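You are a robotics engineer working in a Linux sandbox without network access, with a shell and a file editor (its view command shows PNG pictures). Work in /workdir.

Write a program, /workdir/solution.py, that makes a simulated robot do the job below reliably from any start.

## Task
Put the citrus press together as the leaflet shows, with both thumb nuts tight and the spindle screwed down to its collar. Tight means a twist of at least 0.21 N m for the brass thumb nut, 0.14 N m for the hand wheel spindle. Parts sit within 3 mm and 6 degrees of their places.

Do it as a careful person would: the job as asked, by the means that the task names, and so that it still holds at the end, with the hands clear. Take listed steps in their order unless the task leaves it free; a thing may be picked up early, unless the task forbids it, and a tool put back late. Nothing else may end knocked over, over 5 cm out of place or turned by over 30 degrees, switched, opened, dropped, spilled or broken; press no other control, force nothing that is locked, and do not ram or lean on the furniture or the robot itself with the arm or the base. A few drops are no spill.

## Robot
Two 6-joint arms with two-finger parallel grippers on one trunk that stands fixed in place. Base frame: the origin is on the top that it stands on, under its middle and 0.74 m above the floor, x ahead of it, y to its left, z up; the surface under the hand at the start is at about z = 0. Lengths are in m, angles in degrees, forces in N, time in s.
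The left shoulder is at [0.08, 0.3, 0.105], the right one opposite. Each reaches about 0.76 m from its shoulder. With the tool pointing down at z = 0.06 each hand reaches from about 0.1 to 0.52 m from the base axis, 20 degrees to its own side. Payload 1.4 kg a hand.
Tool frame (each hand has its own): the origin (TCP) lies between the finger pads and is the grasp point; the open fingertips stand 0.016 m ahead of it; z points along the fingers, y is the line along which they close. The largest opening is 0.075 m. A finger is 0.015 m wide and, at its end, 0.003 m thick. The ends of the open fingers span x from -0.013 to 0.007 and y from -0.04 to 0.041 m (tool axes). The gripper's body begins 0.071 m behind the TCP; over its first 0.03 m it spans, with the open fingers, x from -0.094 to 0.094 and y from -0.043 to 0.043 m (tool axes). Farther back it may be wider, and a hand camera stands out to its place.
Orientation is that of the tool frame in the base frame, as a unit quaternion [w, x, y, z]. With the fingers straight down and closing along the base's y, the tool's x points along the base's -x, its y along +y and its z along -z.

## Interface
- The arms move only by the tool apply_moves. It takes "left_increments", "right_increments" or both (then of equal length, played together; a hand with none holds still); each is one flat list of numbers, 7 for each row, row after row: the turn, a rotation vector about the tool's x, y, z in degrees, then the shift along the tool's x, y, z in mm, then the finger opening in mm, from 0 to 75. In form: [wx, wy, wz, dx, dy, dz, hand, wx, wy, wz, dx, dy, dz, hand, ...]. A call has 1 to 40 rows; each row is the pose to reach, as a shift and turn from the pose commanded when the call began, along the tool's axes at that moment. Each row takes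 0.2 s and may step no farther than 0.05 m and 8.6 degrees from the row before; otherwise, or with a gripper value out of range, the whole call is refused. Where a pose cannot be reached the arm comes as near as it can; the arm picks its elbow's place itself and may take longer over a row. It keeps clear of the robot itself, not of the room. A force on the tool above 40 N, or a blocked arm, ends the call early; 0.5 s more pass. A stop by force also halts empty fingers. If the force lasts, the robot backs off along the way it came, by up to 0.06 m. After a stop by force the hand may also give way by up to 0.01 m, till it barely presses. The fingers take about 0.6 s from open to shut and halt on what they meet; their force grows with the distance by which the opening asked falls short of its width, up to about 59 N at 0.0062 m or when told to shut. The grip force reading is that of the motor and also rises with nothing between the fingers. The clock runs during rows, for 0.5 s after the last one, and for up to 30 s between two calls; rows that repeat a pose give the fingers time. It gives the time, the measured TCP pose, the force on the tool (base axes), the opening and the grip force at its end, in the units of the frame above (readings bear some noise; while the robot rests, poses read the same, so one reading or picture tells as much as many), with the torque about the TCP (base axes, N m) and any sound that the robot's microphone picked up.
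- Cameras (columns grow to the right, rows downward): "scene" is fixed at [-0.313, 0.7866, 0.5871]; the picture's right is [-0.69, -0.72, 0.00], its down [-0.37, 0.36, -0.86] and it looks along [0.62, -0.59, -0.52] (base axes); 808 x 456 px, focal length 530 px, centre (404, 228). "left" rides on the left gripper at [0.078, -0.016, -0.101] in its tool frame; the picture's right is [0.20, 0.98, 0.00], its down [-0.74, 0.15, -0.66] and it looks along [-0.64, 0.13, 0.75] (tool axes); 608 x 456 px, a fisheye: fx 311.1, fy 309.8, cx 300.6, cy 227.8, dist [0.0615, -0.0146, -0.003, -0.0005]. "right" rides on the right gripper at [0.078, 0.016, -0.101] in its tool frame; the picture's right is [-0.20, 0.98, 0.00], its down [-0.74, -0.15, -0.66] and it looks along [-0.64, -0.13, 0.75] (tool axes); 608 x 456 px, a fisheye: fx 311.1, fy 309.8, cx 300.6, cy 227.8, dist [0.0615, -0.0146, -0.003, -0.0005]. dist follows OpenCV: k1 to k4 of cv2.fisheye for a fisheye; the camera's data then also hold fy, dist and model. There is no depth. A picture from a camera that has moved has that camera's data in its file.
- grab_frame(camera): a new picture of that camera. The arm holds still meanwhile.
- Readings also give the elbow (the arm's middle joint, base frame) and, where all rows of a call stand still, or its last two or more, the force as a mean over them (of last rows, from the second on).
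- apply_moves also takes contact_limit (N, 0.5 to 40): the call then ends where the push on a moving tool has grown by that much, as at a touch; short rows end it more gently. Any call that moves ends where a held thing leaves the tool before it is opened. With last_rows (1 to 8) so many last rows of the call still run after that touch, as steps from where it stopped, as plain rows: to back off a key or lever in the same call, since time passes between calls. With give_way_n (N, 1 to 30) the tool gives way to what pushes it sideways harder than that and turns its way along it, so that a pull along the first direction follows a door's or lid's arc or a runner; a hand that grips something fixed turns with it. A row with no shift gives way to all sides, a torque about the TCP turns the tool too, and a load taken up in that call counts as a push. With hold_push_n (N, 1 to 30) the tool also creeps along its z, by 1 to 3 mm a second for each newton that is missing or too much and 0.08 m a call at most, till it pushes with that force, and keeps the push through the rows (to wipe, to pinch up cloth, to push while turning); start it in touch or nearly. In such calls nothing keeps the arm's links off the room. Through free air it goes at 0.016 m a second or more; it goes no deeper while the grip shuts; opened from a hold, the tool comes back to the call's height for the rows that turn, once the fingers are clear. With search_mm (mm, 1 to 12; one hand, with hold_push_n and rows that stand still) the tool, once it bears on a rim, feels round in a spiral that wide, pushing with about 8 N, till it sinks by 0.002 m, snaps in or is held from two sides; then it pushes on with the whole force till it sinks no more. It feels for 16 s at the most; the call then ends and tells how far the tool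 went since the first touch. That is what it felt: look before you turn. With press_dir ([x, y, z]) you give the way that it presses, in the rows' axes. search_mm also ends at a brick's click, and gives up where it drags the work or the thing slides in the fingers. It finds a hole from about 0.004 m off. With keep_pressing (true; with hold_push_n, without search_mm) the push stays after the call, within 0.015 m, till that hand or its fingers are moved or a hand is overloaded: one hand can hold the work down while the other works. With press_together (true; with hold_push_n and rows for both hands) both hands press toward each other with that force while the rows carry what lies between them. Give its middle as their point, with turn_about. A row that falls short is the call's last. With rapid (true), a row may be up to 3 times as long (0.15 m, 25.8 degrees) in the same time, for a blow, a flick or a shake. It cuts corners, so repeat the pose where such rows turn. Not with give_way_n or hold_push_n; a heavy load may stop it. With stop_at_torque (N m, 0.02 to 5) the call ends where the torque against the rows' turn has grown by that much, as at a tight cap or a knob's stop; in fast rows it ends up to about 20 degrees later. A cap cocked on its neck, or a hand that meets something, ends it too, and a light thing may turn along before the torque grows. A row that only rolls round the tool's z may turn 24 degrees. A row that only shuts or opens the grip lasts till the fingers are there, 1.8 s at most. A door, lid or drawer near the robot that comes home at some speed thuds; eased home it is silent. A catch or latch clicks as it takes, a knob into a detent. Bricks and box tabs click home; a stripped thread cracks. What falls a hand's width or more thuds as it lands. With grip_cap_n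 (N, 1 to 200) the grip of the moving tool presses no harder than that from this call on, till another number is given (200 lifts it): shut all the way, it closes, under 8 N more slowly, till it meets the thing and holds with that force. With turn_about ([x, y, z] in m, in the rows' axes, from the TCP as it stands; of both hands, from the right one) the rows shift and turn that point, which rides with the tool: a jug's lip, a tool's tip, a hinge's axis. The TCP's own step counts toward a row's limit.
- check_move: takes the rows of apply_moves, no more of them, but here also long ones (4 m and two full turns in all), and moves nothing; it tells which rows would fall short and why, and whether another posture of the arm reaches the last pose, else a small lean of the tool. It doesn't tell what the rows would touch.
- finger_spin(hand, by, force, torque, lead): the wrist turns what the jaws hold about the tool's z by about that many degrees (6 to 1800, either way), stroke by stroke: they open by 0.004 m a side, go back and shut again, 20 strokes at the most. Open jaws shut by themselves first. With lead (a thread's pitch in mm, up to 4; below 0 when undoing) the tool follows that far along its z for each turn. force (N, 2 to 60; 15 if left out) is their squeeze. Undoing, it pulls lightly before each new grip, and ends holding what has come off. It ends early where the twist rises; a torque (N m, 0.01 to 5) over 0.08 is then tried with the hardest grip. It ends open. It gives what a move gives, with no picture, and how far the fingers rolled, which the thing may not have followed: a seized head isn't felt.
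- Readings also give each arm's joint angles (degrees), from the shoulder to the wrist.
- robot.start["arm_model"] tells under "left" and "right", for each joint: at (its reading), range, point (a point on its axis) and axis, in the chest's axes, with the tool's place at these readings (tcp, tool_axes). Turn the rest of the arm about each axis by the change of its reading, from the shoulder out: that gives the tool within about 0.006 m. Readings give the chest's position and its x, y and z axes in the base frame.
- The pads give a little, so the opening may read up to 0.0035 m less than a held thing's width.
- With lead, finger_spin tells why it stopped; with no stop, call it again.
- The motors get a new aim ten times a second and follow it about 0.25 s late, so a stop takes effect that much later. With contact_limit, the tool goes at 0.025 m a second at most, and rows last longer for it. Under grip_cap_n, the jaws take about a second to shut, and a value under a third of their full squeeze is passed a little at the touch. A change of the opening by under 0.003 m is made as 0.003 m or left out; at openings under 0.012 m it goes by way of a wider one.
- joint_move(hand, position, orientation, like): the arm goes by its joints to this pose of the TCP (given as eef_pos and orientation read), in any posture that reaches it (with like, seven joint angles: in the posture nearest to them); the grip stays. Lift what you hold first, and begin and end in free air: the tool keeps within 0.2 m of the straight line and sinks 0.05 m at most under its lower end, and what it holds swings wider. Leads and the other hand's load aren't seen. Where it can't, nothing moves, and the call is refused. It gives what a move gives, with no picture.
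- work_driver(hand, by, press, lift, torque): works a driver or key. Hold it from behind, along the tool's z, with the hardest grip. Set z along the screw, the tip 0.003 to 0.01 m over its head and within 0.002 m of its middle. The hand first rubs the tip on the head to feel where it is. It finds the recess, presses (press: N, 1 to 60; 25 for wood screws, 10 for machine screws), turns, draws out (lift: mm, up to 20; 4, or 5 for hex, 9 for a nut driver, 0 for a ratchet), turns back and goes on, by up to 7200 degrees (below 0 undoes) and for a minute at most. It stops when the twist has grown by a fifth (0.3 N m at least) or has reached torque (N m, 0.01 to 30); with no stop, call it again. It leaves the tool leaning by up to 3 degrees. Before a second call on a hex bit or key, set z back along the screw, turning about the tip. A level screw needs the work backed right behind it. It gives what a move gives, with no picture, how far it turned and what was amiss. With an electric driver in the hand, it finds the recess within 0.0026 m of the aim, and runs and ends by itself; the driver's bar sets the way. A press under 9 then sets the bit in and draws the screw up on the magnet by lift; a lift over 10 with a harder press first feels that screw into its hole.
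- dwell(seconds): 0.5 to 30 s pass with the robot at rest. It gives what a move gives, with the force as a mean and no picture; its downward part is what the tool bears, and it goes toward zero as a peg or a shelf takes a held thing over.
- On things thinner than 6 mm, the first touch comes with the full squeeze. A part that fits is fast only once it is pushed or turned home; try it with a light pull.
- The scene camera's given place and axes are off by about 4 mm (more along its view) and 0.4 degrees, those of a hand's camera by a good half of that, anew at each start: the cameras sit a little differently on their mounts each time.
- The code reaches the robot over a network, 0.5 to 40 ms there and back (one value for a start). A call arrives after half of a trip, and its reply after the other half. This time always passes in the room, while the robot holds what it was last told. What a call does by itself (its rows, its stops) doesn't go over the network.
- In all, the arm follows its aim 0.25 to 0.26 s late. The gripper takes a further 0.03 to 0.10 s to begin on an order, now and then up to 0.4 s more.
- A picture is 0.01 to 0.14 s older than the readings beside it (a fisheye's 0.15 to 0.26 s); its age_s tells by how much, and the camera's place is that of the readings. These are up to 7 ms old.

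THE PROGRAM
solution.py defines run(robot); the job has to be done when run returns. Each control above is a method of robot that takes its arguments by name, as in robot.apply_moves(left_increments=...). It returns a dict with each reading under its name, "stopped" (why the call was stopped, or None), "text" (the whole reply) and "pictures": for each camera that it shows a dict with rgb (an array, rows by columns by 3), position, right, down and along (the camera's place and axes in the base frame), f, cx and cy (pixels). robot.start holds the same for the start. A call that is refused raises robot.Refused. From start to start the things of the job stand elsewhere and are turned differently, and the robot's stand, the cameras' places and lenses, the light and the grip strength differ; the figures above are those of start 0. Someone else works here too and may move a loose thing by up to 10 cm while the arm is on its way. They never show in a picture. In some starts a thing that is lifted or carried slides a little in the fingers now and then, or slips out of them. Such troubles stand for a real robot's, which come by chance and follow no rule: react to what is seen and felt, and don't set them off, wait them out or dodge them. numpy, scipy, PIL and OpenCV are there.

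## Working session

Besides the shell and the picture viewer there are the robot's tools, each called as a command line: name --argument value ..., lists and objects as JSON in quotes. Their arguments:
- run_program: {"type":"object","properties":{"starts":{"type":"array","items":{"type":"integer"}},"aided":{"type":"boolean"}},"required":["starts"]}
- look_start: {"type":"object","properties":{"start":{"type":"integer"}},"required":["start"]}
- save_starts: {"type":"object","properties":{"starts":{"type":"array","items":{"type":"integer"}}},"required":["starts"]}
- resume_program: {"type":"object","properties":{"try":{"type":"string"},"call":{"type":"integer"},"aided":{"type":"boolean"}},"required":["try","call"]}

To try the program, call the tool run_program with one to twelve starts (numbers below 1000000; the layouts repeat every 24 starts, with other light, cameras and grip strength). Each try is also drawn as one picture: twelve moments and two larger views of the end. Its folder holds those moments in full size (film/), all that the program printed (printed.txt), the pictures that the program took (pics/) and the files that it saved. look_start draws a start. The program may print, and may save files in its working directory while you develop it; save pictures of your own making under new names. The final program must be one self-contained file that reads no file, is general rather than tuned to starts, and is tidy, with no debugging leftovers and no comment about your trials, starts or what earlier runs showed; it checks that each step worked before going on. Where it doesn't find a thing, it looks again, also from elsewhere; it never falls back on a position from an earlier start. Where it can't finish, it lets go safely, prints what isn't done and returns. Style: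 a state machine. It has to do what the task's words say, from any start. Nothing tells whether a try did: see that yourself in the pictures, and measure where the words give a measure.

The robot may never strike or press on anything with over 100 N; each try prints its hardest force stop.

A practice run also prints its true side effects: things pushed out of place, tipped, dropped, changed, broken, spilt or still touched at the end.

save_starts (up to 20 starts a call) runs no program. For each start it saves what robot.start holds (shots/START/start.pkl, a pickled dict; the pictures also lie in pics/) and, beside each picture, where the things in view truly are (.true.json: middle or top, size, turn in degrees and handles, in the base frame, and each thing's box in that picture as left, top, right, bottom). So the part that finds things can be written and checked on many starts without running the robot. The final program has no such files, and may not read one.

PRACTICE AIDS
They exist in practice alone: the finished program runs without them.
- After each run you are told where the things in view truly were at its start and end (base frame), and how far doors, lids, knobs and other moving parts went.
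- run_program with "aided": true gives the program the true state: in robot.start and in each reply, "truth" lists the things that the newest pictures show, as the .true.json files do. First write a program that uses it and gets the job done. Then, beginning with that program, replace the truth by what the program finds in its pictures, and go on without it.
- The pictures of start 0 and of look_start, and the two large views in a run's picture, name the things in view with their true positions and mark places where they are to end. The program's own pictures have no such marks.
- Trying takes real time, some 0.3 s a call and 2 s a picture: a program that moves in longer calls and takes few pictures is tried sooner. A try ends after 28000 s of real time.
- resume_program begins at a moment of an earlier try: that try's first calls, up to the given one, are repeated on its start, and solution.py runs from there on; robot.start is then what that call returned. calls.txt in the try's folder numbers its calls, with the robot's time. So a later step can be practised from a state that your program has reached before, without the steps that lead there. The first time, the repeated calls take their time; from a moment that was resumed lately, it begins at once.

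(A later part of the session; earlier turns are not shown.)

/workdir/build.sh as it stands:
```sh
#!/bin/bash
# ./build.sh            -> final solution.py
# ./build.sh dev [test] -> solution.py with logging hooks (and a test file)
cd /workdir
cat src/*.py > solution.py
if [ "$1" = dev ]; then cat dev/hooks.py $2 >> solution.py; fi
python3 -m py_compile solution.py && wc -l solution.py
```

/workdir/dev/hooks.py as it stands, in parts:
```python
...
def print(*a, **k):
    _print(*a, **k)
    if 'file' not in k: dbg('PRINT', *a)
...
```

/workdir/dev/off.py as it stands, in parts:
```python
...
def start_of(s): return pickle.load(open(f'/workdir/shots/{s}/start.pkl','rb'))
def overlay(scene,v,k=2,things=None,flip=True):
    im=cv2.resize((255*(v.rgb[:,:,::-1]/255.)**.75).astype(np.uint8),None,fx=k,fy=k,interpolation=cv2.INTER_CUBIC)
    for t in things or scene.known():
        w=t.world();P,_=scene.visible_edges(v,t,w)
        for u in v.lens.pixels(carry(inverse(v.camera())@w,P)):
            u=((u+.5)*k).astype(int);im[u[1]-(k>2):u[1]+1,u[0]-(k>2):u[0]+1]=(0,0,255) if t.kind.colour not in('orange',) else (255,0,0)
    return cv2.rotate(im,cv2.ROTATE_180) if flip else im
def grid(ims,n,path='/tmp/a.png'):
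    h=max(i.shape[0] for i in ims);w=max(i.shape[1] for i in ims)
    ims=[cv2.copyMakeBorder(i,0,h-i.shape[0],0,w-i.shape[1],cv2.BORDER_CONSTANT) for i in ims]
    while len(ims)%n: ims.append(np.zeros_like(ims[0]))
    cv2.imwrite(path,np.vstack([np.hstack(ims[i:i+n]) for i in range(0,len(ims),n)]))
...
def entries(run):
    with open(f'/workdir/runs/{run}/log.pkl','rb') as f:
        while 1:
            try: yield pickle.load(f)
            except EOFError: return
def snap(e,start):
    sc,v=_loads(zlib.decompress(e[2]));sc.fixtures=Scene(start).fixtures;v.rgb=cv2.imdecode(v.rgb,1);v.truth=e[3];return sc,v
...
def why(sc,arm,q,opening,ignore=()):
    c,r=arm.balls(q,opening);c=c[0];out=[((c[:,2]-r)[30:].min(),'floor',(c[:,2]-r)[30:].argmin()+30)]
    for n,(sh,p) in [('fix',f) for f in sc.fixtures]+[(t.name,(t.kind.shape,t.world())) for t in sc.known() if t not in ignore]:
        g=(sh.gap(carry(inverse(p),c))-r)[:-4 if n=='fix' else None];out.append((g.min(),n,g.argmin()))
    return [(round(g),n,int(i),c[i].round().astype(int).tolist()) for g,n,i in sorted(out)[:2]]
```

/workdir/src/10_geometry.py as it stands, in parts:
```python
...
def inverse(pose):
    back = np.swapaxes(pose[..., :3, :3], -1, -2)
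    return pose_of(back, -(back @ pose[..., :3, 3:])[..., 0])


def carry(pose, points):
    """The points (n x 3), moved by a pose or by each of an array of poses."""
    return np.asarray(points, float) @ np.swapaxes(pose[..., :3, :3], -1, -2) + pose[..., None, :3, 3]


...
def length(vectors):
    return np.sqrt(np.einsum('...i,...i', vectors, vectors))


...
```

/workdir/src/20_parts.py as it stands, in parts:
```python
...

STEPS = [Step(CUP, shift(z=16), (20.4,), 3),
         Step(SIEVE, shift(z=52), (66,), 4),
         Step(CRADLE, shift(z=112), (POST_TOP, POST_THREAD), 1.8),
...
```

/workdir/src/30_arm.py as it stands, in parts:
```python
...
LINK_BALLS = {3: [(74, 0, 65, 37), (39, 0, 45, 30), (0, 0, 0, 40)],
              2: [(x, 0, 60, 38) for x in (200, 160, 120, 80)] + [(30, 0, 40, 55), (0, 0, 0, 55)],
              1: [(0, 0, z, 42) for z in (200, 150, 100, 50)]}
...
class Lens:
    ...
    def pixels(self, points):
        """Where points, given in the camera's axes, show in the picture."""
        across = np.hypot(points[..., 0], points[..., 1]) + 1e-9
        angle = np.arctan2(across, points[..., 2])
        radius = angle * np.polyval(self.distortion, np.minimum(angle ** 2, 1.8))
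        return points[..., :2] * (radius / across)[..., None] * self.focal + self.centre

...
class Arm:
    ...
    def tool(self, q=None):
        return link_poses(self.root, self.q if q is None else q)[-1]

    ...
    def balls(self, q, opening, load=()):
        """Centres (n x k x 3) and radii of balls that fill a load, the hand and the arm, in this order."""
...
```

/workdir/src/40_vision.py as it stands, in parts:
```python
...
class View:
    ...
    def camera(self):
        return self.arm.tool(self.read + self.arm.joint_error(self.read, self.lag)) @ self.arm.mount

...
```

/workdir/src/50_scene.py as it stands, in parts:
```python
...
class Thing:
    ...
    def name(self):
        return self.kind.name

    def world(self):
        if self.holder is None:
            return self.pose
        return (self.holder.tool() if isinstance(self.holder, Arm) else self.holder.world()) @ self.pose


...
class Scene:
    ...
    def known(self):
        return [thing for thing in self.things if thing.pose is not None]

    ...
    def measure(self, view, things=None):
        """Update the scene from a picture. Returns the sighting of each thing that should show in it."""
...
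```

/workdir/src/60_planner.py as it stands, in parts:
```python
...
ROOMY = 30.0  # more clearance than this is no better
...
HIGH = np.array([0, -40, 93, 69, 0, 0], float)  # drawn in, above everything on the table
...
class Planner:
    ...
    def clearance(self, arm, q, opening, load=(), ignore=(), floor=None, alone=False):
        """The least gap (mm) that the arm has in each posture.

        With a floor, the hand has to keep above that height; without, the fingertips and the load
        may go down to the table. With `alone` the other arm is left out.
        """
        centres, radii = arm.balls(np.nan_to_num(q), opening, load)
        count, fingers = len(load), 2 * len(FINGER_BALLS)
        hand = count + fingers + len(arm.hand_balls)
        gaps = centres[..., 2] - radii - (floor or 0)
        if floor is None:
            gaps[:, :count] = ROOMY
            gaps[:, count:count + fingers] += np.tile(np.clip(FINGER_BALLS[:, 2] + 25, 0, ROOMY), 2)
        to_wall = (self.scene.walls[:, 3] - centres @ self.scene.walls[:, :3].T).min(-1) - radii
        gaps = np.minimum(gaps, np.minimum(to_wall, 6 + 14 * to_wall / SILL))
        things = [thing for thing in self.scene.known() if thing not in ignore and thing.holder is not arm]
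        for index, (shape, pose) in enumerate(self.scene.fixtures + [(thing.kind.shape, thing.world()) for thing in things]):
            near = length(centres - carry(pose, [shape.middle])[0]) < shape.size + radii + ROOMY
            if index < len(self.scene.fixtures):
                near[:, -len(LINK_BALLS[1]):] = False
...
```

```bash
cd /workdir; cat dev/hooks.py dev/fake.py dev/off.py dev/feas.py dev/det.py dev/lay.py
```

```text
# ===== DEV HOOKS =====
import pickle, io, time, os, sys, zlib, traceback
np.set_printoptions(precision=2, linewidth=200, suppress=True)
_G = globals()
def _named():
    out = {}
    for k, v in _G.items():
        if isinstance(v, (Kind, Shape)) or (isinstance(v, type) and v.__module__ == Kind.__module__): out[id(v)] = k
    return out
class _P(pickle.Pickler):
    def __init__(s, f): super().__init__(f); s.named = _named()
    def persistent_id(s, o):
        if isinstance(o, _Robot): return 'robot'
        if isinstance(o, type): return None
        return s.named.get(id(o))
    def reducer_override(s, o):
        if isinstance(o, type) and id(o) in s.named: return eval, (s.named[id(o)], _Glob())
        return NotImplemented
class _Glob: pass
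def _dumps(o):
    f = io.BytesIO(); named = _named()
    class P(pickle.Pickler):
        def persistent_id(s, x):
            if isinstance(x, _Robot): return 'robot'
            return named.get(id(x))
        def reducer_override(s, x):
            if not isinstance(x, type) and id(type(x)) in named and hasattr(x, '__dict__') and not isinstance(x, BaseException):
                d = dict(x.__dict__)
                if isinstance(x, View): d['rgb'] = cv2.imencode('.png', x.rgb)[1] if _KEEP_RGB[0] else None
                if isinstance(x, Scene): d.pop('fixtures')
                return object.__new__, (type(x),), d
            return NotImplemented
    P(f, 4).dump(o)
    return f.getvalue()
_KEEP_RGB = [True]
def _loads(b, robot=None):
    class U(pickle.Unpickler):
        def persistent_load(s, k): return robot if k == 'robot' else _G[k]
    return U(io.BytesIO(b)).load()
class _Robot:
    def __init__(s, r, calls=0): s.r = r; s.start = r.start; s.Refused = r.Refused; s.calls = calls; s.last = r.start; s.truth = r.start.get('truth'); s.t = r.start.get('time_s', 0)
    def __getattr__(s, n):
        def f(**k):
            s.calls += 1
            rep = getattr(s.r, n)(**k)
            if n != 'grab_frame': s.last = rep
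            if rep.get('truth'): s.truth = rep['truth']
            s.t = rep.get('time_s', s.t)
            _log(('call', s.calls, n, k, {a: b for a, b in rep.items() if a not in ('pictures', 'text', 'truth')}, rep['text'] if rep.get('stopped') or 'sound' in str(list(rep)) else None))
            return rep
        return f
def _log(e):
    with open('log.pkl', 'ab') as f: pickle.dump(e, f)
def dbg(*a):
    with open('dbg.txt', 'a') as f: print(f'[{_R[0].calls} {_R[0].t:.0f}s]' if _R[0] else '', *a, file=f)
_R = [None]
_look = Rig.look
def _look_logged(self, arm):
    v = _look(self, arm); v.call = self.robot.calls
    _KEEP_RGB[0] = True
    _log(('view', self.robot.calls, zlib.compress(_dumps((self.scene, v)), 1), self.robot.truth))
    return v
Rig.look = _look_logged
def _truth_errors(job):
    T = _R[0].truth or []
    names = {'press base': BASE, 'steel juice cup': CUP, 'yellow pulp sieve': SIEVE, 'funnel cradle': CRADLE, 'press funnel': FUNNEL, 'orange reamer cone': CONE, 'press dome': DOME, 'green yoke': YOKE, 'long black sleeve': SLEEVE, 'hand wheel spindle': SPINDLE, 'brass thumb nut': NUT, 'beech peg board': BOARD, 'leaflet': LEAFLET}
    e = job.errand
    if not e or e.thing.pose is None: return ''
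    c = [np.array(t['centre']) * 1000 - carry(e.thing.world(), [e.thing.kind.shape.middle])[0] for t in T if names.get(t['name']) is e.thing.kind]
    b = [np.array(t['centre']) * 1000 - carry(job.scene.base.world(), [BASE.shape.middle])[0] for t in T if t['name'] == 'press base']
    if b: job._off = b[0]
    return (min(c, key=length) - getattr(job, '_off', 0)).round(1) if c else ''
def _enter(self, state):
    _KEEP_RGB[0] = state.__name__ in ('find_base', 'find_parts', 'search')
    views = self.lookout.views
    if not _KEEP_RGB[0]: self.lookout.views = []
    os.makedirs('snap', exist_ok=True) if False else None
    _log(('state', _R[0].calls, state.__name__, zlib.compress(_dumps(self), 1)))
    self.lookout.views = views
    e = self.errand; t0 = time.process_time()
    dbg(state.__name__, *((e.thing.name, e.arm.name, 'tilt %.0f' % angle_between(e.hold.tool[:3, 2], -np.eye(3)[2]), 'w', e.hold.width, 'relay' * (e.step is None)) if e and state.__name__ == 'reach' else ()), 'cpu %.0f' % t0)
    if state.__name__ in STOP_AT: return None
    return state()
STOP_AT = []
Job.enter = _enter
_measure = Scene.measure
def _measure_logged(self, view, things=None):
    o = _measure(self, view, things)
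    if sys._getframe(1).f_code.co_name not in ('try_out',):
        dbg('    see', getattr(view, 'call', ''), view.arm.name[0], ' '.join('%s:%.2f' % (t.name[:4], s.agreement) for t, s in o.items()))
    return o
Scene.measure = _measure_logged
_print = print
def print(*a, **k):
    _print(*a, **k)
    if 'file' not in k: dbg('PRINT', *a)
RESUME = None
def run(robot):
    if RESUME:
        ent = []
        with open(f'/workdir/runs/{RESUME[0]}/log.pkl', 'rb') as f:
            while True:
                try: e = pickle.load(f)
                except EOFError: break
                if e[0] == 'start': start = e[1]
                if e[0] == 'state' and e[1] == RESUME[1]: ent.append(e)
        e = ent[0] if len(RESUME) < 3 else [x for x in ent if x[2] == RESUME[2]][0]
        robot = _R[0] = _Robot(robot, e[1]); _log(('start', start))
        job = _loads(zlib.decompress(e[3]), robot); job.scene.fixtures = Scene(start).fixtures
        for v in job.lookout.views: v.rgb = cv2.imdecode(v.rgb, 1)
        def same(h, kind): return next((x for x in kind.holds if np.allclose(x.tool, h.tool)), h)
        job.steps = STEPS[len(STEPS) - len(job.steps):] if job.steps else []
        if job.errand and job.errand.step and job.steps: job.errand.step = job.steps[0]
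        state = getattr(job, e[2])
    else:
        robot = _R[0] = _Robot(robot); _log(('start', dict(robot.start)))
        job = Job(robot); state = job.get_up
    try: job.run(state)
    finally: _print('time', round(robot.t), 'cpu', round(time.process_time()), 'left', [s.kind.name for s in job.steps][:2])
"""a kinematic fake robot for catching plain errors"""
import pickle,numpy as np,sys,os
def fake(G,s):
    st=pickle.load(open(f'/workdir/shots/{s}/start.pkl','rb'))
    sys.path.insert(0,'/workdir/dev');os.chdir('/workdir');from lay import things
    st['truth']=things(s);os.makedirs('/tmp/fk',exist_ok=True);os.chdir('/tmp/fk');os.system('rm -f /tmp/fk/*')
    class F:
        class Refused(Exception):pass
        start=st
        def __init__(s):
            s.sc=G['Scene'](st);s.rep={k:v for k,v in st.items() if k!='pictures'}
        def apply_moves(s,**k):
            for a in s.sc.arms:
                r=k.get(a.name+'_increments')
                if r is None: continue
                r=np.reshape(r,(-1,7));assert len(r)<=40
                P=G['twisted'](np.vstack([np.zeros(6),r[:,:6]]));d=G['twist_of'](G['inverse'](P[:-1])@P[1:]);assert G['length'](d[:,:3]).max()<8.6 and G['length'](d[:,3:]).max()<50,d
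                T=a.drawn_tool(a.read)@P[-1];q=a.read=G['joint_angles'](a.drawn_root,T)
                s.rep[a.name+'_joint angles']=[-a.side*q[0],q[1],0,q[2],q[3],90+a.side*q[4],-a.side*q[5]];s.rep[a.name+'_eef_pos']=T[:3,3]/1000;s.rep[a.name+'_opening']=r[-1,6]/1000
                s.rep['time_s']+=.5+.2*len(r)
            return dict(s.rep)
        def grab_frame(s,camera): return {'pictures':st['pictures'],'text':''}
    return F()
if __name__=='__main__':
    G={'__name__':'sol'};import types;m=types.ModuleType('sol');sys.modules['sol']=m;exec(compile(open('/workdir/solution.py').read(),'solution.py','exec'),m.__dict__)
    for s in sys.argv[1:]: m.run(fake(m.__dict__,int(s)))
"""offline helpers: load the src library and replay recorded pictures"""
import pickle,glob,sys,time,numpy as np,cv2
sys.path.insert(0,'/workdir/dev')
for f in sorted(glob.glob('/workdir/src/*.py')): exec(compile(open(f).read(),f,'exec'))
np.set_printoptions(precision=2,linewidth=220,suppress=True)
NAMES={'press base':BASE,'steel juice cup':CUP,'yellow pulp sieve':SIEVE,'funnel cradle':CRADLE,'press funnel':FUNNEL,'orange reamer cone':CONE,'press dome':DOME,'green yoke':YOKE,'long black sleeve':SLEEVE,'hand wheel spindle':SPINDLE,'brass thumb nut':NUT,'beech peg board':BOARD,'leaflet':LEAFLET}
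def true_pose(t):
    k=NAMES[t['name']];c=np.array(t['centre'])*1000
    return shift(*c)@turn(Z,t['yaw'])@turn(Y,t['tilt'])@shift(z=-t['size'][2]*500)
def old_views(run,scene):
    import lib0
    L=pickle.load(open(f'/workdir/runs/{run}/log.pkl','rb'));V=[];arms={a.name:a for a in scene.arms}
    for e in L:
        if e[0]=='move':
            for a in scene.arms: a.take(e[4])
            arms[e[1]].aim=lib0.ik(e[1],e[2],e[3])
        if e[0]=='pic':
            p=dict(e[3]);p['rgb']=cv2.imdecode(p['png'],1)[:,:,::-1].copy();v=View(p,arms[e[1]],scene.other(arms[e[1]]));v.truth=e[5];v.tag=e[2];V.append(v)
    return V
def start_of(s): return pickle.load(open(f'/workdir/shots/{s}/start.pkl','rb'))
def overlay(scene,v,k=2,things=None,flip=True):
    im=cv2.resize((255*(v.rgb[:,:,::-1]/255.)**.75).astype(np.uint8),None,fx=k,fy=k,interpolation=cv2.INTER_CUBIC)
    for t in things or scene.known():
        w=t.world();P,_=scene.visible_edges(v,t,w)
        for u in v.lens.pixels(carry(inverse(v.camera())@w,P)):
            u=((u+.5)*k).astype(int);im[u[1]-(k>2):u[1]+1,u[0]-(k>2):u[0]+1]=(0,0,255) if t.kind.colour not in('orange',) else (255,0,0)
    return cv2.rotate(im,cv2.ROTATE_180) if flip else im
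def grid(ims,n,path='/tmp/a.png'):
    h=max(i.shape[0] for i in ims);w=max(i.shape[1] for i in ims)
    ims=[cv2.copyMakeBorder(i,0,h-i.shape[0],0,w-i.shape[1],cv2.BORDER_CONSTANT) for i in ims]
    while len(ims)%n: ims.append(np.zeros_like(ims[0]))
    cv2.imwrite(path,np.vstack([np.hstack(ims[i:i+n]) for i in range(0,len(ims),n)]))
def seed(scene,T,noise=0):
    used=set()
    for t in T:
        if t['name'] not in NAMES: continue
        th=[x for x in scene.all(NAMES[t['name']]) if x not in used][0];used.add(th)
        th.true=true_pose(t);scene.put(th,shift(*RANDOM.normal(size=2)*noise)@th.true,None,[.02,.02,3*bool(th.kind.period),3+noise,3+noise,.1] if th.kind is not SPINDLE else [2,2,3,3,3,1])
import zlib,io
_hk=open('/workdir/dev/hooks.py').read()
exec(_hk[:_hk.index('class _Robot')].replace("_G = globals()","_G = globals()\nclass _Robot: pass"))
def entries(run):
    with open(f'/workdir/runs/{run}/log.pkl','rb') as f:
        while 1:
            try: yield pickle.load(f)
            except EOFError: return
def snap(e,start):
    sc,v=_loads(zlib.decompress(e[2]));sc.fixtures=Scene(start).fixtures;v.rgb=cv2.imdecode(v.rgb,1);v.truth=e[3];return sc,v
def views_of(run):
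    """fresh scene + all views of a run, bound to it"""
    V=[]
    for e in entries(run):
        if e[0]=='start': st=e[1];sc=Scene(st)
        if e[0]=='view':
            _,v=snap(e,st);v.arm=sc.arms[v.arm.side<0];v.lens=v.arm.lens;v.arm_balls=getattr(v,'arm_balls',None) or v.other_arm;V.append(v)
    T={(t['name'],tuple(t['centre'])):t for t in st.get('truth',[])+[t for v in V for t in v.truth or []]}
    return sc,V,list(T.values()),st
def why(sc,arm,q,opening,ignore=()):
    c,r=arm.balls(q,opening);c=c[0];out=[((c[:,2]-r)[30:].min(),'floor',(c[:,2]-r)[30:].argmin()+30)]
    for n,(sh,p) in [('fix',f) for f in sc.fixtures]+[(t.name,(t.kind.shape,t.world())) for t in sc.known() if t not in ignore]:
        g=(sh.gap(carry(inverse(p),c))-r)[:-4 if n=='fix' else None];out.append((g.min(),n,g.argmin()))
    return [(round(g),n,int(i),c[i].round().astype(int).tolist()) for g,n,i in sorted(out)[:2]]
exec(open('/workdir/dev/off.py').read())
from lay import things
for s in map(int,sys.argv[1:]):
    st=start_of(s);sc=Scene(st);T=things(s);seed(sc,T);pl=Planner(sc);pl.floor=CRUISE;lf=sc.things[1]
    a=np.radians(-45 if lf.pose is None or abs(heading(lf.pose[:3,1]))>25 else 0);sc.walls=np.array([[np.cos(a),np.sin(a),0,690 if a==0 else 545]])
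    if sc.base.pose is None: print(s,'no base');continue
    out=[];t0=time.time()
    sp=sc.all(SPINDLE)[0]
    if sp.pose is not None: sp.pose=None
    for step in STEPS:
        c=[t for t in sc.all(step.kind) if not t.fitted];th=c[0];goal=sc.base.pose@step.seat;gr=step.narrows[0]-step.seat[2,3]+8
        if th.pose is None: out.append(th.name[:4]+'?')
        else:
            r=pl.transfer(th,th.world(),LIFT,goal,gr)
            if r: out.append('%s:%s%d/%.0f'%(th.name[:4],r[1].name[0],angle_between(r[2].tool[:3,2],-np.eye(3)[2]).round(),r[0]))
            else:
                t=time.time();sp=pl.stopover(th,LIFT,goal,gr);out.append(th.name[:4].upper()+(':relay%.0fs/%.0f/z%.0f'%(time.time()-t,sp[0],sp[1][2,3]) if sp is not None else ':FAIL'))
        sc.put(th,goal,sc.base,[0]*6);th.fitted=True
    print(s,round(time.time()-t0),' '.join(out),flush=True)
exec(open('/workdir/dev/off.py').read())
def errs(sc,T):
    tb=true_pose([t for t in T if t['name']=='press base'][0]);d=sc.base.pose[:3,3]-tb[:3,3];out={}
    for th in sc.things:
        if th.pose is None: out[th]=None;continue
        c=carry(th.world(),[th.kind.shape.middle])[0]-d
        e=[c-np.array(t['centre'])*1000 for t in T if NAMES.get(t['name']) is th.kind]
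        out[th]=min(e,key=length) if e else np.full(3,np.nan)
    return out
def short(th): return th.name[:4]
if __name__=='__main__':
  for run in sys.argv[1:]:
    sc,V,T,st=views_of(run);t=time.time()
    sc.detect_base(V[:16]);sc.calibrate(V[16:]);oh=Overhead(sc,V);sc.detect_wall(oh);oh=Overhead(sc,V)
    for th in sc.things[2:]:
        if th.kind is SLEEVE:
            b=sc.things[2]
            if b.pose is not None: sc.try_out(th,[(0.2,b.pose@PEGS[sc.all(SLEEVE).index(th)],[1,1,0,2,2,.5])],V)
        else: sc.detect(th,oh)
    e=errs(sc,T)
    print(run,round(time.time()-t),heading(sc.walls[0,:3]).round(),' '.join(f"{short(th)}:{'NONE' if x is None else '%.2f/%.0f'%(th.agreement,length(x[:2]))}" for th,x in e.items()))
import json,pickle
import numpy as np, cv2
def things(s):
    th={}
    for c in ['scene','left','right']:
        d=json.load(open(f'/workdir/shots/{s}/pics/000_{c}.true.json'))
        for t in d['things']:
            key=(t['name'],tuple(t['centre']))
            if key not in th: th[key]=t
    return list(th.values())
if __name__=='__main__':
  tiles=[]
  S=400
  def P(x,y): return (int(270-y*S),int(310-x*S))
  col={'press base':(0,120,0),'steel juice cup':(120,120,120),'yellow pulp sieve':(0,220,220),'funnel cradle':(200,150,150),'press funnel':(80,80,200),'orange reamer cone':(0,120,255),'press dome':(200,0,200),'green yoke':(0,200,0),'long black sleeve':(0,0,0),'hand wheel spindle':(255,0,0),'brass thumb nut':(0,160,200),'beech peg board':(100,170,230),'leaflet':(180,180,180)}
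  for s in range(24):
    im=np.full((360,520,3),255,np.uint8)
    for y in(-.3,.3):
        cv2.circle(im,P(.06,y),16,(0,0,0),1); cv2.circle(im,P(.06,y),int(.5*S),(220,220,220),1)
    cv2.circle(im,P(0,0),16,(0,0,0),1)
    T=things(s)
    d=pickle.load(open(f'shots/{s}/start.pkl','rb'))
    for t in T:
        c=t['centre'];a=np.radians(t['yaw']);sx,sy,_=t['size']
        if abs(sx-sy)<.002 and t['tilt']<20:
            cv2.circle(im,P(*c[:2]),int(sx/2*S),col.get(t['name'],(255,200,255)),-1)
        else:
            if t['tilt']>20: sx=0.078
            R=np.array([[np.cos(a),-np.sin(a)],[np.sin(a),np.cos(a)]])
            pts=[P(*(np.array(c[:2])+R@np.array([i*sx/2,j*sy/2]))) for i,j in[(1,1),(1,-1),(-1,-1),(-1,1)]]
            cv2.polylines(im,[np.array(pts)],True,col.get(t['name'],(255,200,255)),2)
            cv2.line(im,P(*c[:2]),P(*(np.array(c[:2])+R@np.array([sx/2,0]))),col.get(t['name'],(255,200,255)),1)
    for h in('left','right'):
        cv2.drawMarker(im,P(*d[h+'_eef_pos'][:2]),(0,0,255))
    cv2.putText(im,f'{s} n={len(T)}',(5,20),0,.6,(0,0,0),2)
    cv2.rectangle(im,(0,0),(519,359),(0,0,0),1)
    tiles.append(im)
    print(s,len(T),d['left_eef_pos'],d['right_eef_pos'],d['chest position'],sorted(set((t['name'],t['tilt'],tuple(t['foot_top_z'])) for t in T if t['tilt']>2)), set(col)-set(t['name'] for t in T))
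  for k in range(2):
    cv2.imwrite(f'/tmp/lay{k}.png',np.vstack([np.hstack(tiles[k*12+3*r:k*12+3*r+3]) for r in range(4)]))
```

```bash
cd /workdir; ./build.sh dev; python3 dev/fake.py 0; cat /tmp/fk/dbg.txt | head; cat > /tmp/t.py <<'E'
exec(open('/workdir/dev/off.py').read())
st=start_of(0);sc=Scene(st);pl=Planner(sc)
for arm in sc.arms:
  for sw in (0,20,35):
    q=HIGH+[sw*arm.side,0,0,0,0,0]
    c,r=arm.balls(q,75);c=c[0]
    tw=(sc.walls[:,3]-c@sc.walls[:,:3].T).min(-1)-r
    print(arm.name,sw,pl.clearance(arm,q,75,floor=265),'floor',(c[:,2]-r).min().round(),(c[:,2]-r).argmin(),len(r),'wall',tw.min().round(),tw.argmin(),why(sc,arm,q,75),arm.tool(q)[:3,3])
E
python3 /tmp/t.py
```

```text
2036 solution.py
find_base: the right arm finds no free way
time 8 cpu 1 left ['cup', 'sieve']
[0 0s] get_up cpu 1
[4 8s] find_base cpu 1
[4 8s] PRINT find_base: the right arm finds no free way
[4 8s] recover cpu 1
left 0 [-165.43] floor 100.0 55 56 wall 134.0 50 [(10, 'fix', 45, [61, 300, 501]), (16, 'fix', 50, [-96, 300, 353])] [244.5  300.   339.72]
left 20 [-165.42] floor 100.0 55 56 wall 143.0 50 [(10, 'fix', 45, [61, 303, 501]), (16, 'fix', 50, [-87, 249, 353])] [233.03 365.1  339.51]
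left 35 [-165.39] floor 100.0 55 56 wall 146.0 1 [(10, 'fix', 45, [59, 306, 501]), (16, 'fix', 50, [-69, 214, 354])] [210.09 409.17 339.11]
right 0 [-165.43] floor 100.0 55 56 wall 134.0 50 [(10, 'fix', 45, [61, -300, 501]), (16, 'fix', 50, [-96, -300, 353])] [ 244.5  -300.    339.72]
right 20 [-165.42] floor 100.0 55 56 wall 143.0 50 [(10, 'fix', 45, [61, -303, 501]), (16, 'fix', 50, [-87, -249, 353])] [ 233.03 -365.1   339.51]
right 35 [-165.39] floor 100.0 55 56 wall 146.0 16 [(10, 'fix', 45, [59, -306, 501]), (16, 'fix', 50, [-69, -214, 354])] [ 210.09 -409.17  339.11]
```

```bash
cd /workdir; python3 - <<'E'
import re
p='src/60_planner.py';s=open(p).read()
s=s.replace("""        gaps = centres[..., 2] - radii - (floor or 0)
""","""        gaps = centres[..., 2] - radii - (floor or 0)
        gaps[:, -len(LINK_BALLS[1]):] = ROOMY
""")
open(p,'w').write(s)
E
./build.sh dev; timeout 300 python3 dev/fake.py 0; cat /tmp/fk/dbg.txt | head -20
```

```text
2037 solution.py
find_base: the base or the leaflet is not to be seen
time 178 cpu 24 left ['cup', 'sieve']
[0 0s] get_up cpu 1
[4 8s] find_base cpu 1
[22 41s]     see 13 l base:0.19
[22 41s]     see 7 l base:0.15
[22 41s]     see 11 l base:0.16
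[40 82s]     see 13 l base:0.23
[40 82s]     see 25 l base:0.24
[40 82s]     see 27 l base:0.15
[58 130s]     see 13 l base:0.25
[58 130s]     see 25 l base:0.18
[58 130s]     see 27 l base:0.13
[76 178s]     see 13 l base:0.21
[76 178s]     see 25 l base:0.22
[76 178s]     see 27 l base:0.13
[76 178s] PRINT find_base: the base or the leaflet is not to be seen
[76 178s] recover cpu 24
```

run_program --starts '[0,2,4]' --aided true

```text
start 0: the program ran to its end; ended at 183 s after 77 calls; force stops 0; side effects: cp cup is still touched; picture: runs/012_start0/film.png
truly, at the start (base frame, m): press base middle [0.307, 0.029, 0.121], turned -95.0 degrees; steel juice cup middle [0.166, 0.151, 0.025], turned 4.0 degrees; yellow pulp sieve middle [0.282, 0.266, 0.013], turned -61.0 degrees; funnel cradle middle [0.167, 0.446, 0.006], turned -10.0 degrees; press funnel middle [0.138, -0.082, 0.022], turned -130.0 degrees; orange reamer cone middle [0.458, 0.072, 0.021], turned -145.0 degrees; press dome middle [0.346, -0.336, 0.029], turned 41.0 degrees; green yoke middle [0.417, 0.273, 0.007], turned -109.0 degrees; long black sleeve middle [0.419, -0.08, 0.055], turned -89.0 degrees; long black sleeve middle [0.42, -0.132, 0.055], turned -89.0 degrees; hand wheel spindle middle [0.22, -0.296, 0.016], turned -31.0 degrees; brass thumb nut middle [0.125, 0.09, 0.008], turned 0.0 degrees; brass thumb nut middle [0.589, 0.008, 0.008], turned 73.0 degrees; beech peg board middle [0.42, -0.142, 0.025], turned -89.0 degrees; leaflet middle [0.585, 0.399, 0.133], turned -93.0 degrees
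truly, at the end (base frame, m): press base middle [0.307, 0.029, 0.121], turned -95.0 degrees; steel juice cup middle [0.308, 0.03, 0.043], turned -2.0 degrees; yellow pulp sieve middle [0.282, 0.266, 0.013], turned -61.0 degrees; funnel cradle middle [0.167, 0.446, 0.006], turned -10.0 degrees; press funnel middle [0.138, -0.082, 0.022], turned -130.0 degrees; orange reamer cone middle [0.458, 0.072, 0.021], turned -145.0 degrees; press dome middle [0.346, -0.336, 0.029], turned 41.0 degrees; green yoke middle [0.417, 0.273, 0.007], turned -109.0 degrees; long black sleeve middle [0.419, -0.08, 0.055], turned -89.0 degrees; long black sleeve middle [0.42, -0.132, 0.055], turned -89.0 degrees; hand wheel spindle middle [0.22, -0.296, 0.016], turned -31.0 degrees; brass thumb nut middle [0.589, 0.008, 0.008], turned 73.0 degrees; beech peg board middle [0.42, -0.142, 0.025], turned -89.0 degrees; leaflet middle [0.585, 0.399, 0.133], turned -93.0 degrees
The cup is not where it was.
lower: the cup does not go home
time 183 cpu 21 left ['cup', 'sieve']

start 2: the program ran to its end; ended at 587 s after 361 calls; force stops 0; side effects: cp nut0 is still touched; picture: runs/012_start2/film.png
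truly, at the start (base frame, m): press base middle [0.246, 0.007, 0.121], turned -180.0 degrees; steel juice cup middle [0.187, 0.243, 0.025], turned -99.0 degrees; yellow pulp sieve middle [0.201, 0.368, 0.013], turned 15.0 degrees; funnel cradle middle [0.32, 0.323, 0.006], turned -88.0 degrees; press funnel middle [0.292, -0.126, 0.022], turned -63.0 degrees; orange reamer cone middle [0.014, -0.126, 0.021], turned 92.0 degrees; press dome middle [0.247, -0.274, 0.029], turned 121.0 degrees; green yoke middle [0.426, 0.382, 0.007], turned 97.0 degrees; long black sleeve middle [0.404, -0.034, 0.055], turned -95.0 degrees; long black sleeve middle [0.4, -0.086, 0.055], turned -95.0 degrees; hand wheel spindle middle [0.463, 0.098, 0.016], turned 85.0 degrees; brass thumb nut middle [0.269, 0.105, 0.008], turned -91.0 degrees; brass thumb nut middle [0.498, 0.0, 0.008], turned 57.0 degrees; leaflet middle [0.569, 0.351, 0.133], turned -91.0 degrees; beech peg board middle [0.399, -0.096, 0.025], turned -95.0 degrees
truly, at the end (base frame, m): press base middle [0.246, 0.007, 0.121], turned -180.0 degrees; steel juice cup middle [0.246, 0.007, 0.043], turned -76.0 degrees; yellow pulp sieve middle [0.246, 0.008, 0.067], turned -119.0 degrees; funnel cradle middle [0.247, 0.008, 0.118], turned -180.0 degrees; press funnel middle [0.247, 0.007, 0.118], turned -78.0 degrees; press dome middle [0.247, 0.007, 0.159], turned -178.0 degrees; green yoke middle [0.246, 0.007, 0.221], turned 0.0 degrees; long black sleeve middle [0.318, 0.008, 0.169], turned -82.0 degrees; long black sleeve middle [0.174, 0.006, 0.169], turned -113.0 degrees; hand wheel spindle middle [0.463, 0.098, 0.016], turned 85.0 degrees; brass thumb nut middle [0.177, 0.005, 0.255], turned -22.0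 degrees; brass thumb nut middle [0.498, 0.0, 0.008], turned 57.0 degrees; beech peg board middle [0.398, -0.097, 0.025], turned -95.0 degrees
stopping at the thread
time 587 cpu 44 left ['nut', 'nut']

start 4: the program ran to its end; ended at 164 s after 69 calls; force stops 0; side effects: cp cup is still touched; picture: runs/012_start4/film.png
truly, at the start (base frame, m): press base middle [0.428, 0.25, 0.121], turned 168.0 degrees; steel juice cup middle [0.37, 0.088, 0.025], turned 137.0 degrees; yellow pulp sieve middle [0.488, 0.486, 0.013], turned 64.0 degrees; funnel cradle middle [0.601, 0.391, 0.006], turned -130.0 degrees; press funnel middle [0.193, 0.034, 0.022], turned 139.0 degrees; orange reamer cone middle [0.53, 0.006, 0.021], turned 26.0 degrees; press dome middle [0.056, -0.109, 0.029], turned 132.0 degrees; green yoke middle [0.677, 0.263, 0.007], turned -151.0 degrees; long black sleeve middle [0.341, -0.035, 0.055], turned -125.0 degrees; long black sleeve middle [0.311, -0.077, 0.055], turned -125.0 degrees; hand wheel spindle middle [0.355, -0.157, 0.016], turned -84.0 degrees; brass thumb nut middle [0.075, 0.157, 0.008], turned -73.0 degrees; brass thumb nut middle [0.297, 0.146, 0.008], turned 9.0 degrees; beech peg board middle [0.305, -0.085, 0.025], turned -125.0 degrees
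truly, at the end (base frame, m): press base middle [0.428, 0.25, 0.121], turned 168.0 degrees; steel juice cup middle [0.429, 0.251, 0.043], turned -43.0 degrees; yellow pulp sieve middle [0.488, 0.486, 0.013], turned 64.0 degrees; funnel cradle middle [0.601, 0.391, 0.006], turned -130.0 degrees; press funnel middle [0.193, 0.034, 0.022], turned 139.0 degrees; orange reamer cone middle [0.53, 0.006, 0.021], turned 26.0 degrees; press dome middle [0.056, -0.109, 0.029], turned 132.0 degrees; green yoke middle [0.677, 0.263, 0.007], turned -151.0 degrees; long black sleeve middle [0.341, -0.035, 0.055], turned -125.0 degrees; hand wheel spindle middle [0.355, -0.157, 0.016], turned -84.0 degrees; brass thumb nut middle [0.075, 0.157, 0.008], turned -73.0 degrees; brass thumb nut middle [0.297, 0.146, 0.008], turned 9.0 degrees; beech peg board middle [0.305, -0.085, 0.025], turned -125.0 degrees; leaflet middle [0.858, 0.222, 0.133], turned -135.0 degrees
lower: the cup does not go home
time 164 cpu 19 left ['cup', 'sieve']
```

```bash
cd /workdir; cat runs/012_start0/dbg.txt | cut -c1-200; tail -12 runs/012_start4/dbg.txt | cut -c1-200
```

```text
[0 0s] get_up cpu 0
[4 9s] find_base cpu 0
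[22 51s]     see 9 l base:0.53
[22 51s]     see 13 l base:0.57
[22 51s]     see 7 l base:0.51
[22 51s]     see 11 l base:0.59
[22 51s]     see 20 r base:0.53
[22 51s]     see 18 r base:0.63
[22 51s]     see 16 r base:0.65
[22 51s]     see 22 r base:0.56
[24 58s]     see 24 r base:0.69
[26 61s]     see 26 r base:0.65
[28 65s]     see 28 r base:0.57
[31 73s]     see 31 l base:0.50
[33 76s]     see 33 l base:0.62
[35 80s]     see 35 l base:0.54
[35 80s] find_parts cpu 7
[48 112s] choose cpu 18
[48 112s] reach cup right tilt 20 w 56  cpu 18
[50 130s]     see 50 r base:0.70 leaf:0.65 yoke:0.68 siev:0.84 nut:0.78 cup:0.65
[53 134s]     see 53 r base:0.82 yoke:0.64 siev:0.84 cone:0.50 nut:0.70 funn:0.56 cup:0.07
[54 137s] PRINT The cup is not where it was.
[54 137s] search cpu 18
[60 149s] choose cpu 20
[60 149s] reach cup right tilt 20 w 56  cpu 20
[62 151s]     see 62 r base:0.64 siev:0.32 nut:0.73 crad:0.63 funn:0.63 cup:0.63
[65 156s]     see 65 r base:0.60 siev:0.77 nut:0.72 crad:0.55 funn:0.59 cup:0.55
[66 157s] grasp cpu 20
[67 159s]   gripped cup 56.6 of 56 40.7
[69 162s]     see 69 r cup:0.59
[69 162s]     see 69 r base:0.67 yoke:0.60 siev:0.84 crad:0.63 funn:0.62
[69 162s] deliver cpu 20
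[71 166s] line_up cpu 20
[72 166s]     see 72 r cup:0.61
[72 166s]     see 72 r base:0.72 peg :0.53 yoke:0.57 siev:0.73 cone:0.71 crad:0.57 funn:0.56
[74 168s]     see 74 r cup:0.60
[74 168s]     see 74 r base:0.71 leaf:0.73 peg :0.63 yoke:0.60 siev:0.65 cone:0.66 crad:0.58 funn:0.60
[74 168s]   miss 1.06 sd [array([0.19, 0.13, 0.33])]
[74 168s] lower cpu 21
[75 171s]   sink 0 radius 0 -> 2.38 [0.88 0.07] 
[76 177s]   sink 0 radius 1.5 -> 2.18 [0.58 1.61] 
[77 183s]   sink 0 radius 3 -> 2.22 [2.28 0.67] 
[77 183s] PRINT lower: the cup does not go home
[77 183s] recover cpu 21
[62 147s] line_up cpu 19
[63 147s]     see 63 l cup:0.63
[63 147s]     see 63 l base:0.70 leaf:0.52 yoke:0.64 crad:0.51 funn:0.48
[66 149s]     see 66 l cup:0.62
[66 149s]     see 66 l base:0.68 leaf:0.60 yoke:0.66 crad:0.56 funn:0.51
[66 149s]   miss 0.84 sd [array([0.13, 0.2 , 0.33])]
[66 149s] lower cpu 19
[67 152s]   sink 0 radius 0 -> 2.7 [0.28 1.37] 
[68 158s]   sink 0 radius 1.5 -> 2.33 [2.18 1.13] 
[69 164s]   sink 0 radius 3 -> 2.64 [1.41 2.41] 
[69 164s] PRINT lower: the cup does not go home
[69 164s] recover cpu 19
```

```bash
cd /workdir; grep -v '    see' runs/012_start2/dbg.txt | grep -v -E '\] (deliver|lower|release|check|line_up|grasp|choose) cpu' | cut -c1-170
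```

```text
[0 0s] get_up cpu 0
[4 9s] find_base cpu 0
[35 78s] find_parts cpu 7
[48 108s] reach cup right tilt 40 w 56  cpu 19
[60 138s]   gripped cup 56.3 of 56 41.4
[70 155s]   miss 1.48 sd [array([0.12, 0.35, 0.15])]
[75 160s]   miss 0.73 sd [array([0.11, 0.34, 0.14])]
[76 162s]   sink 0 radius 0 -> 1.68 [1.81 1.85] 
[80 168s]   check right (np.float64(0.61), 192)
[80 168s]   sits [-0.67  0.38  0.   -0.78 -0.29  1.46]
[80 168s] reach sieve left tilt 10 w 59  cpu 21
[86 180s]   gripped sieve 57.4 of 59 42.7
[94 195s]   miss 1.59 sd [array([0.13, 0.29, 0.3 ])]
[95 198s]   sink 8.0 radius 0 -> 7.55 [-0.57  1.49] 
[96 200s]   sink 0 radius 0 -> 1.93 [-0.83  0.96] 
[100 205s]   check left (np.float64(0.76), 275)
[100 205s]   sits [ 0.34 -0.   -0.   -0.25 -0.92  2.01]
[100 205s] reach cradle left tilt 38 w 8  cpu 23
[108 222s]   gripped cradle 8.1 of 8 41.5
[118 237s]   miss 2.22 sd [array([0.22, 0.22, 0.24]), array([0.22, 0.24, 0.22])]
[127 246s]   miss 0.53 sd [array([0.22, 0.2 , 0.24]), array([0.22, 0.23, 0.21])]
[128 249s]   sink 123.0 radius 0 -> 124.4 [-1.25  0.6 ] 
[129 251s]   sink 108.0 radius 0 -> 109.19 [-1.51  0.25] 
[130 256s]   sink 0 radius 0 -> 0.28 [ 0.94 -0.35] 
[134 261s]   check left (np.float64(0.5), 439)
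[135 261s]   check right (np.float64(0.5), 104)
[135 261s]   sits [-0.23 -0.34  0.1   0.1   0.51 -0.3 ]
[135 261s] reach funnel right tilt 30 w 3.5  cpu 26
[143 275s]   gripped funnel 3.2 of 3.5 54.1
[150 284s]   miss 1.38 sd [array([0.25, 0.24, 0.21])]
[151 287s]   sink 22.0 radius 0 -> 20.68 [-0.37 -0.16] 
[152 290s]   sink 0 radius 0 -> 0.22 [-0.14  1.42] 
[156 294s]   check right (np.float64(0.55), 416)
[156 294s]   sits [-0.28 -0.02  0.    0.66  0.36  0.13]
[156 294s] reach cone right tilt 30 w 45  cpu 28
[163 305s]   gripped cone 44.1 of 45 42.8
[171 319s]   miss 1.63 sd [array([0.21, 0.28, 0.22])]
[178 325s]   miss 0.55 sd [array([0.16, 0.23, 0.17])]
[179 328s]   sink 7.0 radius 0 -> 7.73 [-0.83 -0.03] 
[180 330s]   sink 0 radius 0 -> 1.44 [-0.91 -0.02] 
[184 335s]   check left (np.float64(0.51), 52)
[185 335s]   check right (np.float64(0.49), 77)
[185 335s]   sits [ 0.83  0.17  0.   -0.56 -0.47  0.1 ]
[185 335s] reach dome right tilt 30 w 19.6  cpu 30
[192 349s]   gripped dome 18.3 of 19.6 42.7
[199 359s]   miss 1.08 sd [array([0.28, 0.24, 0.29])]
[200 362s]   sink 32.0 radius 0 -> 30.42 [ 0.6  -0.33] 
[201 364s]   sink 0 radius 0 -> 0.51 [2.09 2.18] 
[205 368s]   check right (np.float64(0.66), 98)
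[205 368s]   sits [-0.57 -1.26  0.    0.07 -0.35  0.31]
[205 368s] reach sleeve right tilt 40 w 18.2  cpu 32
[212 380s]   gripped sleeve 18.0 of 18.2 42.1
[220 393s]   miss 0.49 sd [array([0.27, 0.45, 0.25])]
[221 396s]   sink 111.0 radius 0 -> 110.97 [-0.91 -0.29] 
[222 398s]   sink 96.0 radius 0 -> 97.31 [-0.46  0.32] 
[223 403s]   sink 0 radius 0 -> 1.26 [1.1  1.18] 
[227 408s]   check left None
[228 408s]   check right (np.float64(0.84), 108)
[228 408s]   sits [ 0.24  0.8   0.    1.09 -0.04  0.21]
[228 408s] reach sleeve right tilt 40 w 18.2  cpu 34
[237 425s]   gripped sleeve 17.7 of 18.2 43.5
[246 438s]   miss 0.68 sd [array([0.37, 0.39, 0.28])]
[255 446s]   miss 0.56 sd [array([0.35, 0.39, 0.27])]
[256 449s]   sink 111.0 radius 0 -> 110.16 [-1.02 -0.15] 
[257 452s]   sink 96.0 radius 0 -> 93.12 [-0.32  0.41] 
[258 456s]   sink 0 radius 0 -> 0.31 [0.6  0.74] 
[262 462s]   check left None
[263 462s]   check right (np.float64(0.82), 103)
[263 462s]   sits [ 0.86  0.73  0.   -0.42 -0.38  0.63]
[263 462s] reach yoke left tilt 38 w 34  cpu 37
[273 479s]   gripped yoke 33.1 of 34 42.3
[283 495s]   miss 1.97 sd [array([0.21, 0.2 , 0.25]), array([0.21, 0.18, 0.2 ])]
[292 504s]   miss 1.59 sd [array([0.21, 0.19, 0.24]), array([0.21, 0.18, 0.2 ])]
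[301 512s]   miss 1.03 sd [array([0.22, 0.19, 0.25]), array([0.22, 0.18, 0.2 ])]
[309 520s]   miss 0.94 sd [array([0.2 , 0.19, 0.24]), array([0.21, 0.17, 0.19])]
[314 524s]   miss 0.48 sd [array([0.21, 0.19, 0.24]), array([0.21, 0.18, 0.19])]
[315 527s]   sink 21.0 radius 0 -> 20.78 [-0.61 -0.15] 
[316 529s]   sink 6.0 radius 0 -> 6.81 [-1.11  0.5 ] 
[317 531s]   sink 0 radius 0 -> 0.36 [-0.78 -0.81] 
[321 535s]   check left (np.float64(0.45), 311)
[322 535s]   check right (np.float64(0.42), 216)
[322 535s]   sits [ 1.69 -0.4   0.4  -0.01  0.2  -0.19]
[322 535s] reach nut left tilt 44 w 28  cpu 41
[332 554s]   gripped nut 26.7 of 28 42.5
[341 570s]   miss 1.21 sd [array([0.62, 0.31, 0.21])]
[349 577s]   miss 0.75 sd [array([0.59, 0.3 , 0.2 ])]
[353 580s]   miss 0.8 sd [array([0.57, 0.29, 0.19])]
[361 587s]   miss 0.25 sd [array([0.55, 0.28, 0.19])]
[361 587s] start_thread cpu 44
[361 587s] PRINT stopping at the thread
```

View /workdir/runs/012_start2/film.png

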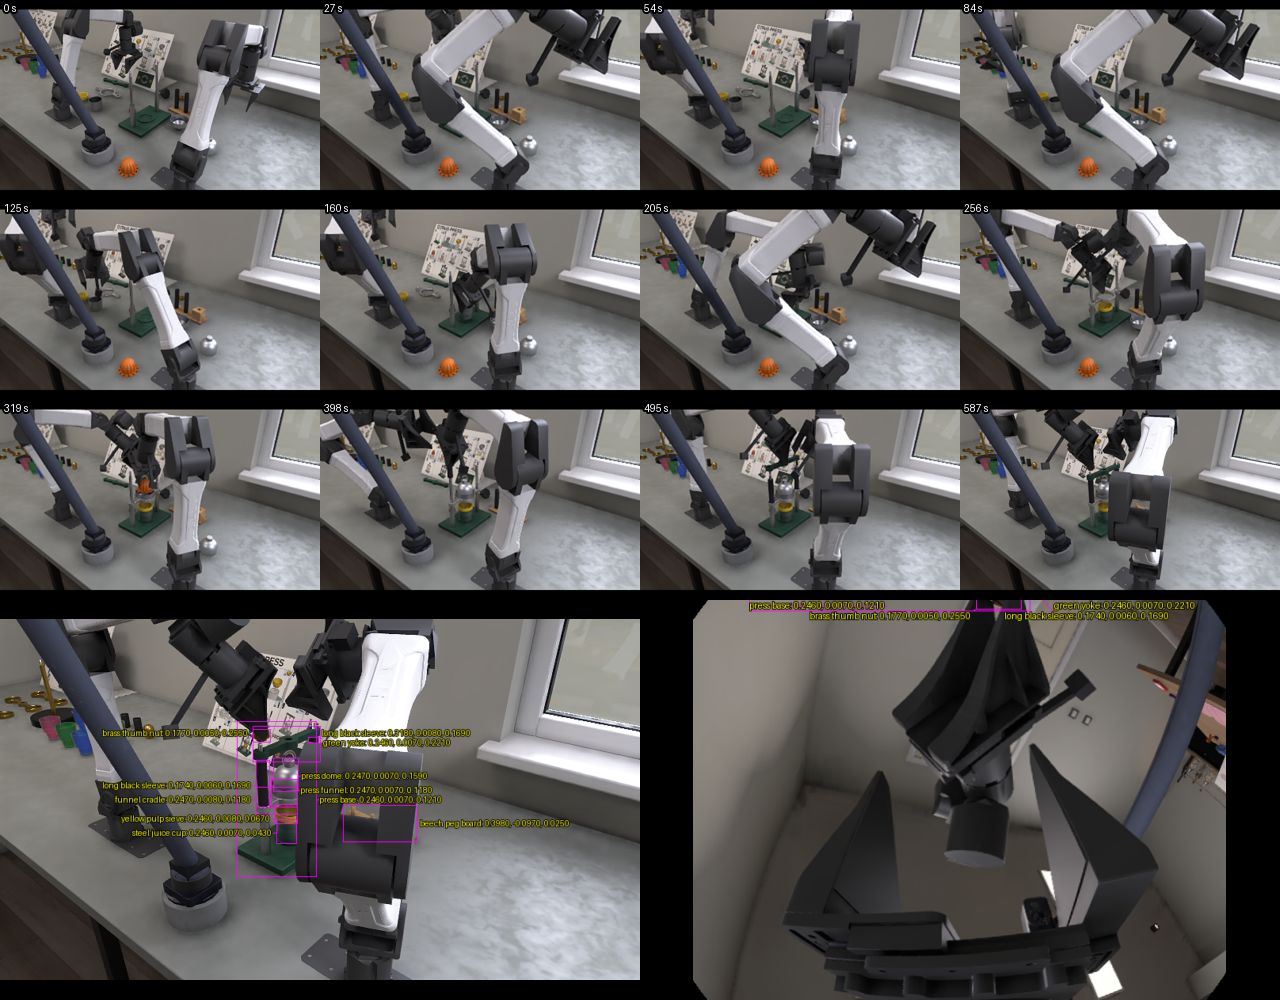

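```bash
cd /workdir; sed -i 's/Step(CUP, shift(z=16), (20.4,), 3)/Step(CUP, shift(z=18), (20.4,), 3)/; s/Step(SIEVE, shift(z=52), (66,), 4)/Step(SIEVE, shift(z=54), (68,), 4)/' src/20_parts.py
cat > dev/see.py <<'E'
"""see.py RUN call[:zoom] ... -> /tmp/a.png : pictures with the scene (after measuring) drawn in"""
exec(open('/workdir/dev/off.py').read())
run=sys.argv[1];want={int(a.split(':')[0]):a.split(':')[1:] for a in sys.argv[2:]};ims=[]
for e in entries(run):
    if e[0]=='start': st=e[1]
    if e[0]=='view' and e[1] in want:
        sc,v=snap(e,st);o=sc.measure(v);z=want[e[1]]
        print(e[1],v.arm.name,{t.name:(round(float(s.agreement),2),s.count) for t,s in o.items()})
        if z:
            th=[t for t in sc.known() if t.name.startswith(z[0])];held=[t for t in th if isinstance(t.holder,Arm)]
            u=[v.lens.pixels(carry(inverse(v.camera())@t.world(),[t.kind.shape.middle]))[0] for t in held or th]
            u=min(u,key=lambda u:length(u-v.lens.centre));k=int(z[1]) if len(z)>1 else 4
            im=overlay(sc,v,k,flip=False);x,y=(u*k).astype(int);x=np.clip(x,300,im.shape[1]-300);y=np.clip(y,225,im.shape[0]-225)
            im=cv2.rotate(im[y-225:y+225,x-300:x+300],cv2.ROTATE_180)
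        else: im=overlay(sc,v,1)
        ims.append(cv2.putText(im.copy(),str(e[1]),(5,20),0,.6,(0,255,255),2))
grid(ims,2 if len(ims)>1 else 1)
E
tail -22 runs/012_start2/dbg.txt | cut -c1-150;python3 dev/see.py 012_start2 360:nut 361:nut 352 353
```

```text
[336 563s] line_up cpu 42
[337 563s]     see 337 l nut:0.57
[337 563s]     see 337 l base:0.56 leaf:0.61 peg :0.73 yoke:0.47 nut:0.42 slee:0.49 slee:0.86 spin:0.37 crad:0.48 funn:0.46 dome:0.64
[340 570s]     see 340 r 
[341 570s]     see 341 l nut:0.60
[341 570s]     see 341 l base:0.58 leaf:0.60 peg :0.71 yoke:0.47 slee:0.85 slee:0.88 spin:0.39 crad:0.44 funn:0.58 dome:0.61
[341 570s]   miss 1.21 sd [array([0.62, 0.31, 0.21])]
[348 577s]     see 348 r 
[349 577s]     see 349 l nut:0.60
[349 577s]     see 349 l base:0.54 leaf:0.60 peg :0.70 yoke:0.46 nut:0.40 slee:0.82 slee:0.88 spin:0.36 crad:0.41 funn:0.50 dome:0.59
[349 577s]   miss 0.75 sd [array([0.59, 0.3 , 0.2 ])]
[352 580s]     see 352 r 
[353 580s]     see 353 l nut:0.59
[353 580s]     see 353 l base:0.50 leaf:0.60 peg :0.72 yoke:0.47 nut:0.35 slee:0.85 slee:0.89 spin:0.39 crad:0.45 funn:0.60 dome:0.61
[353 580s]   miss 0.8 sd [array([0.57, 0.29, 0.19])]
[360 587s]     see 360 r 
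[361 587s]     see 361 l nut:0.59
[361 587s]     see 361 l base:0.58 leaf:0.60 peg :0.72 yoke:0.46 nut:0.42 slee:0.83 slee:0.88 spin:0.39 crad:0.46 funn:0.54 dome:0.55
[361 587s]   miss 0.25 sd [array([0.55, 0.28, 0.19])]
[361 587s] lower cpu 44
[361 587s] start_thread cpu 44
[361 587s] PRINT stopping at the thread
352 right {}
353 left {'base': (0.5, 51), 'leaflet': (0.6, 191), 'peg board': (0.72, 81), 'yoke': (0.47, 254), 'nut': (0.35, 14), 'sleeve': (0.89, 26), 'spindle': (0.39, 80), 'cradle': (0.45, 42), 'funnel': (0.6, 72), 'dome': (0.61, 50)}
360 right {}
361 left {'base': (0.58, 51), 'leaflet': (0.6, 191), 'peg board': (0.72, 80), 'yoke': (0.46, 254), 'nut': (0.42, 14), 'sleeve': (0.88, 27), 'spindle': (0.39, 80), 'cradle': (0.46, 41), 'funnel': (0.54, 72), 'dome': (0.55, 50)}
```

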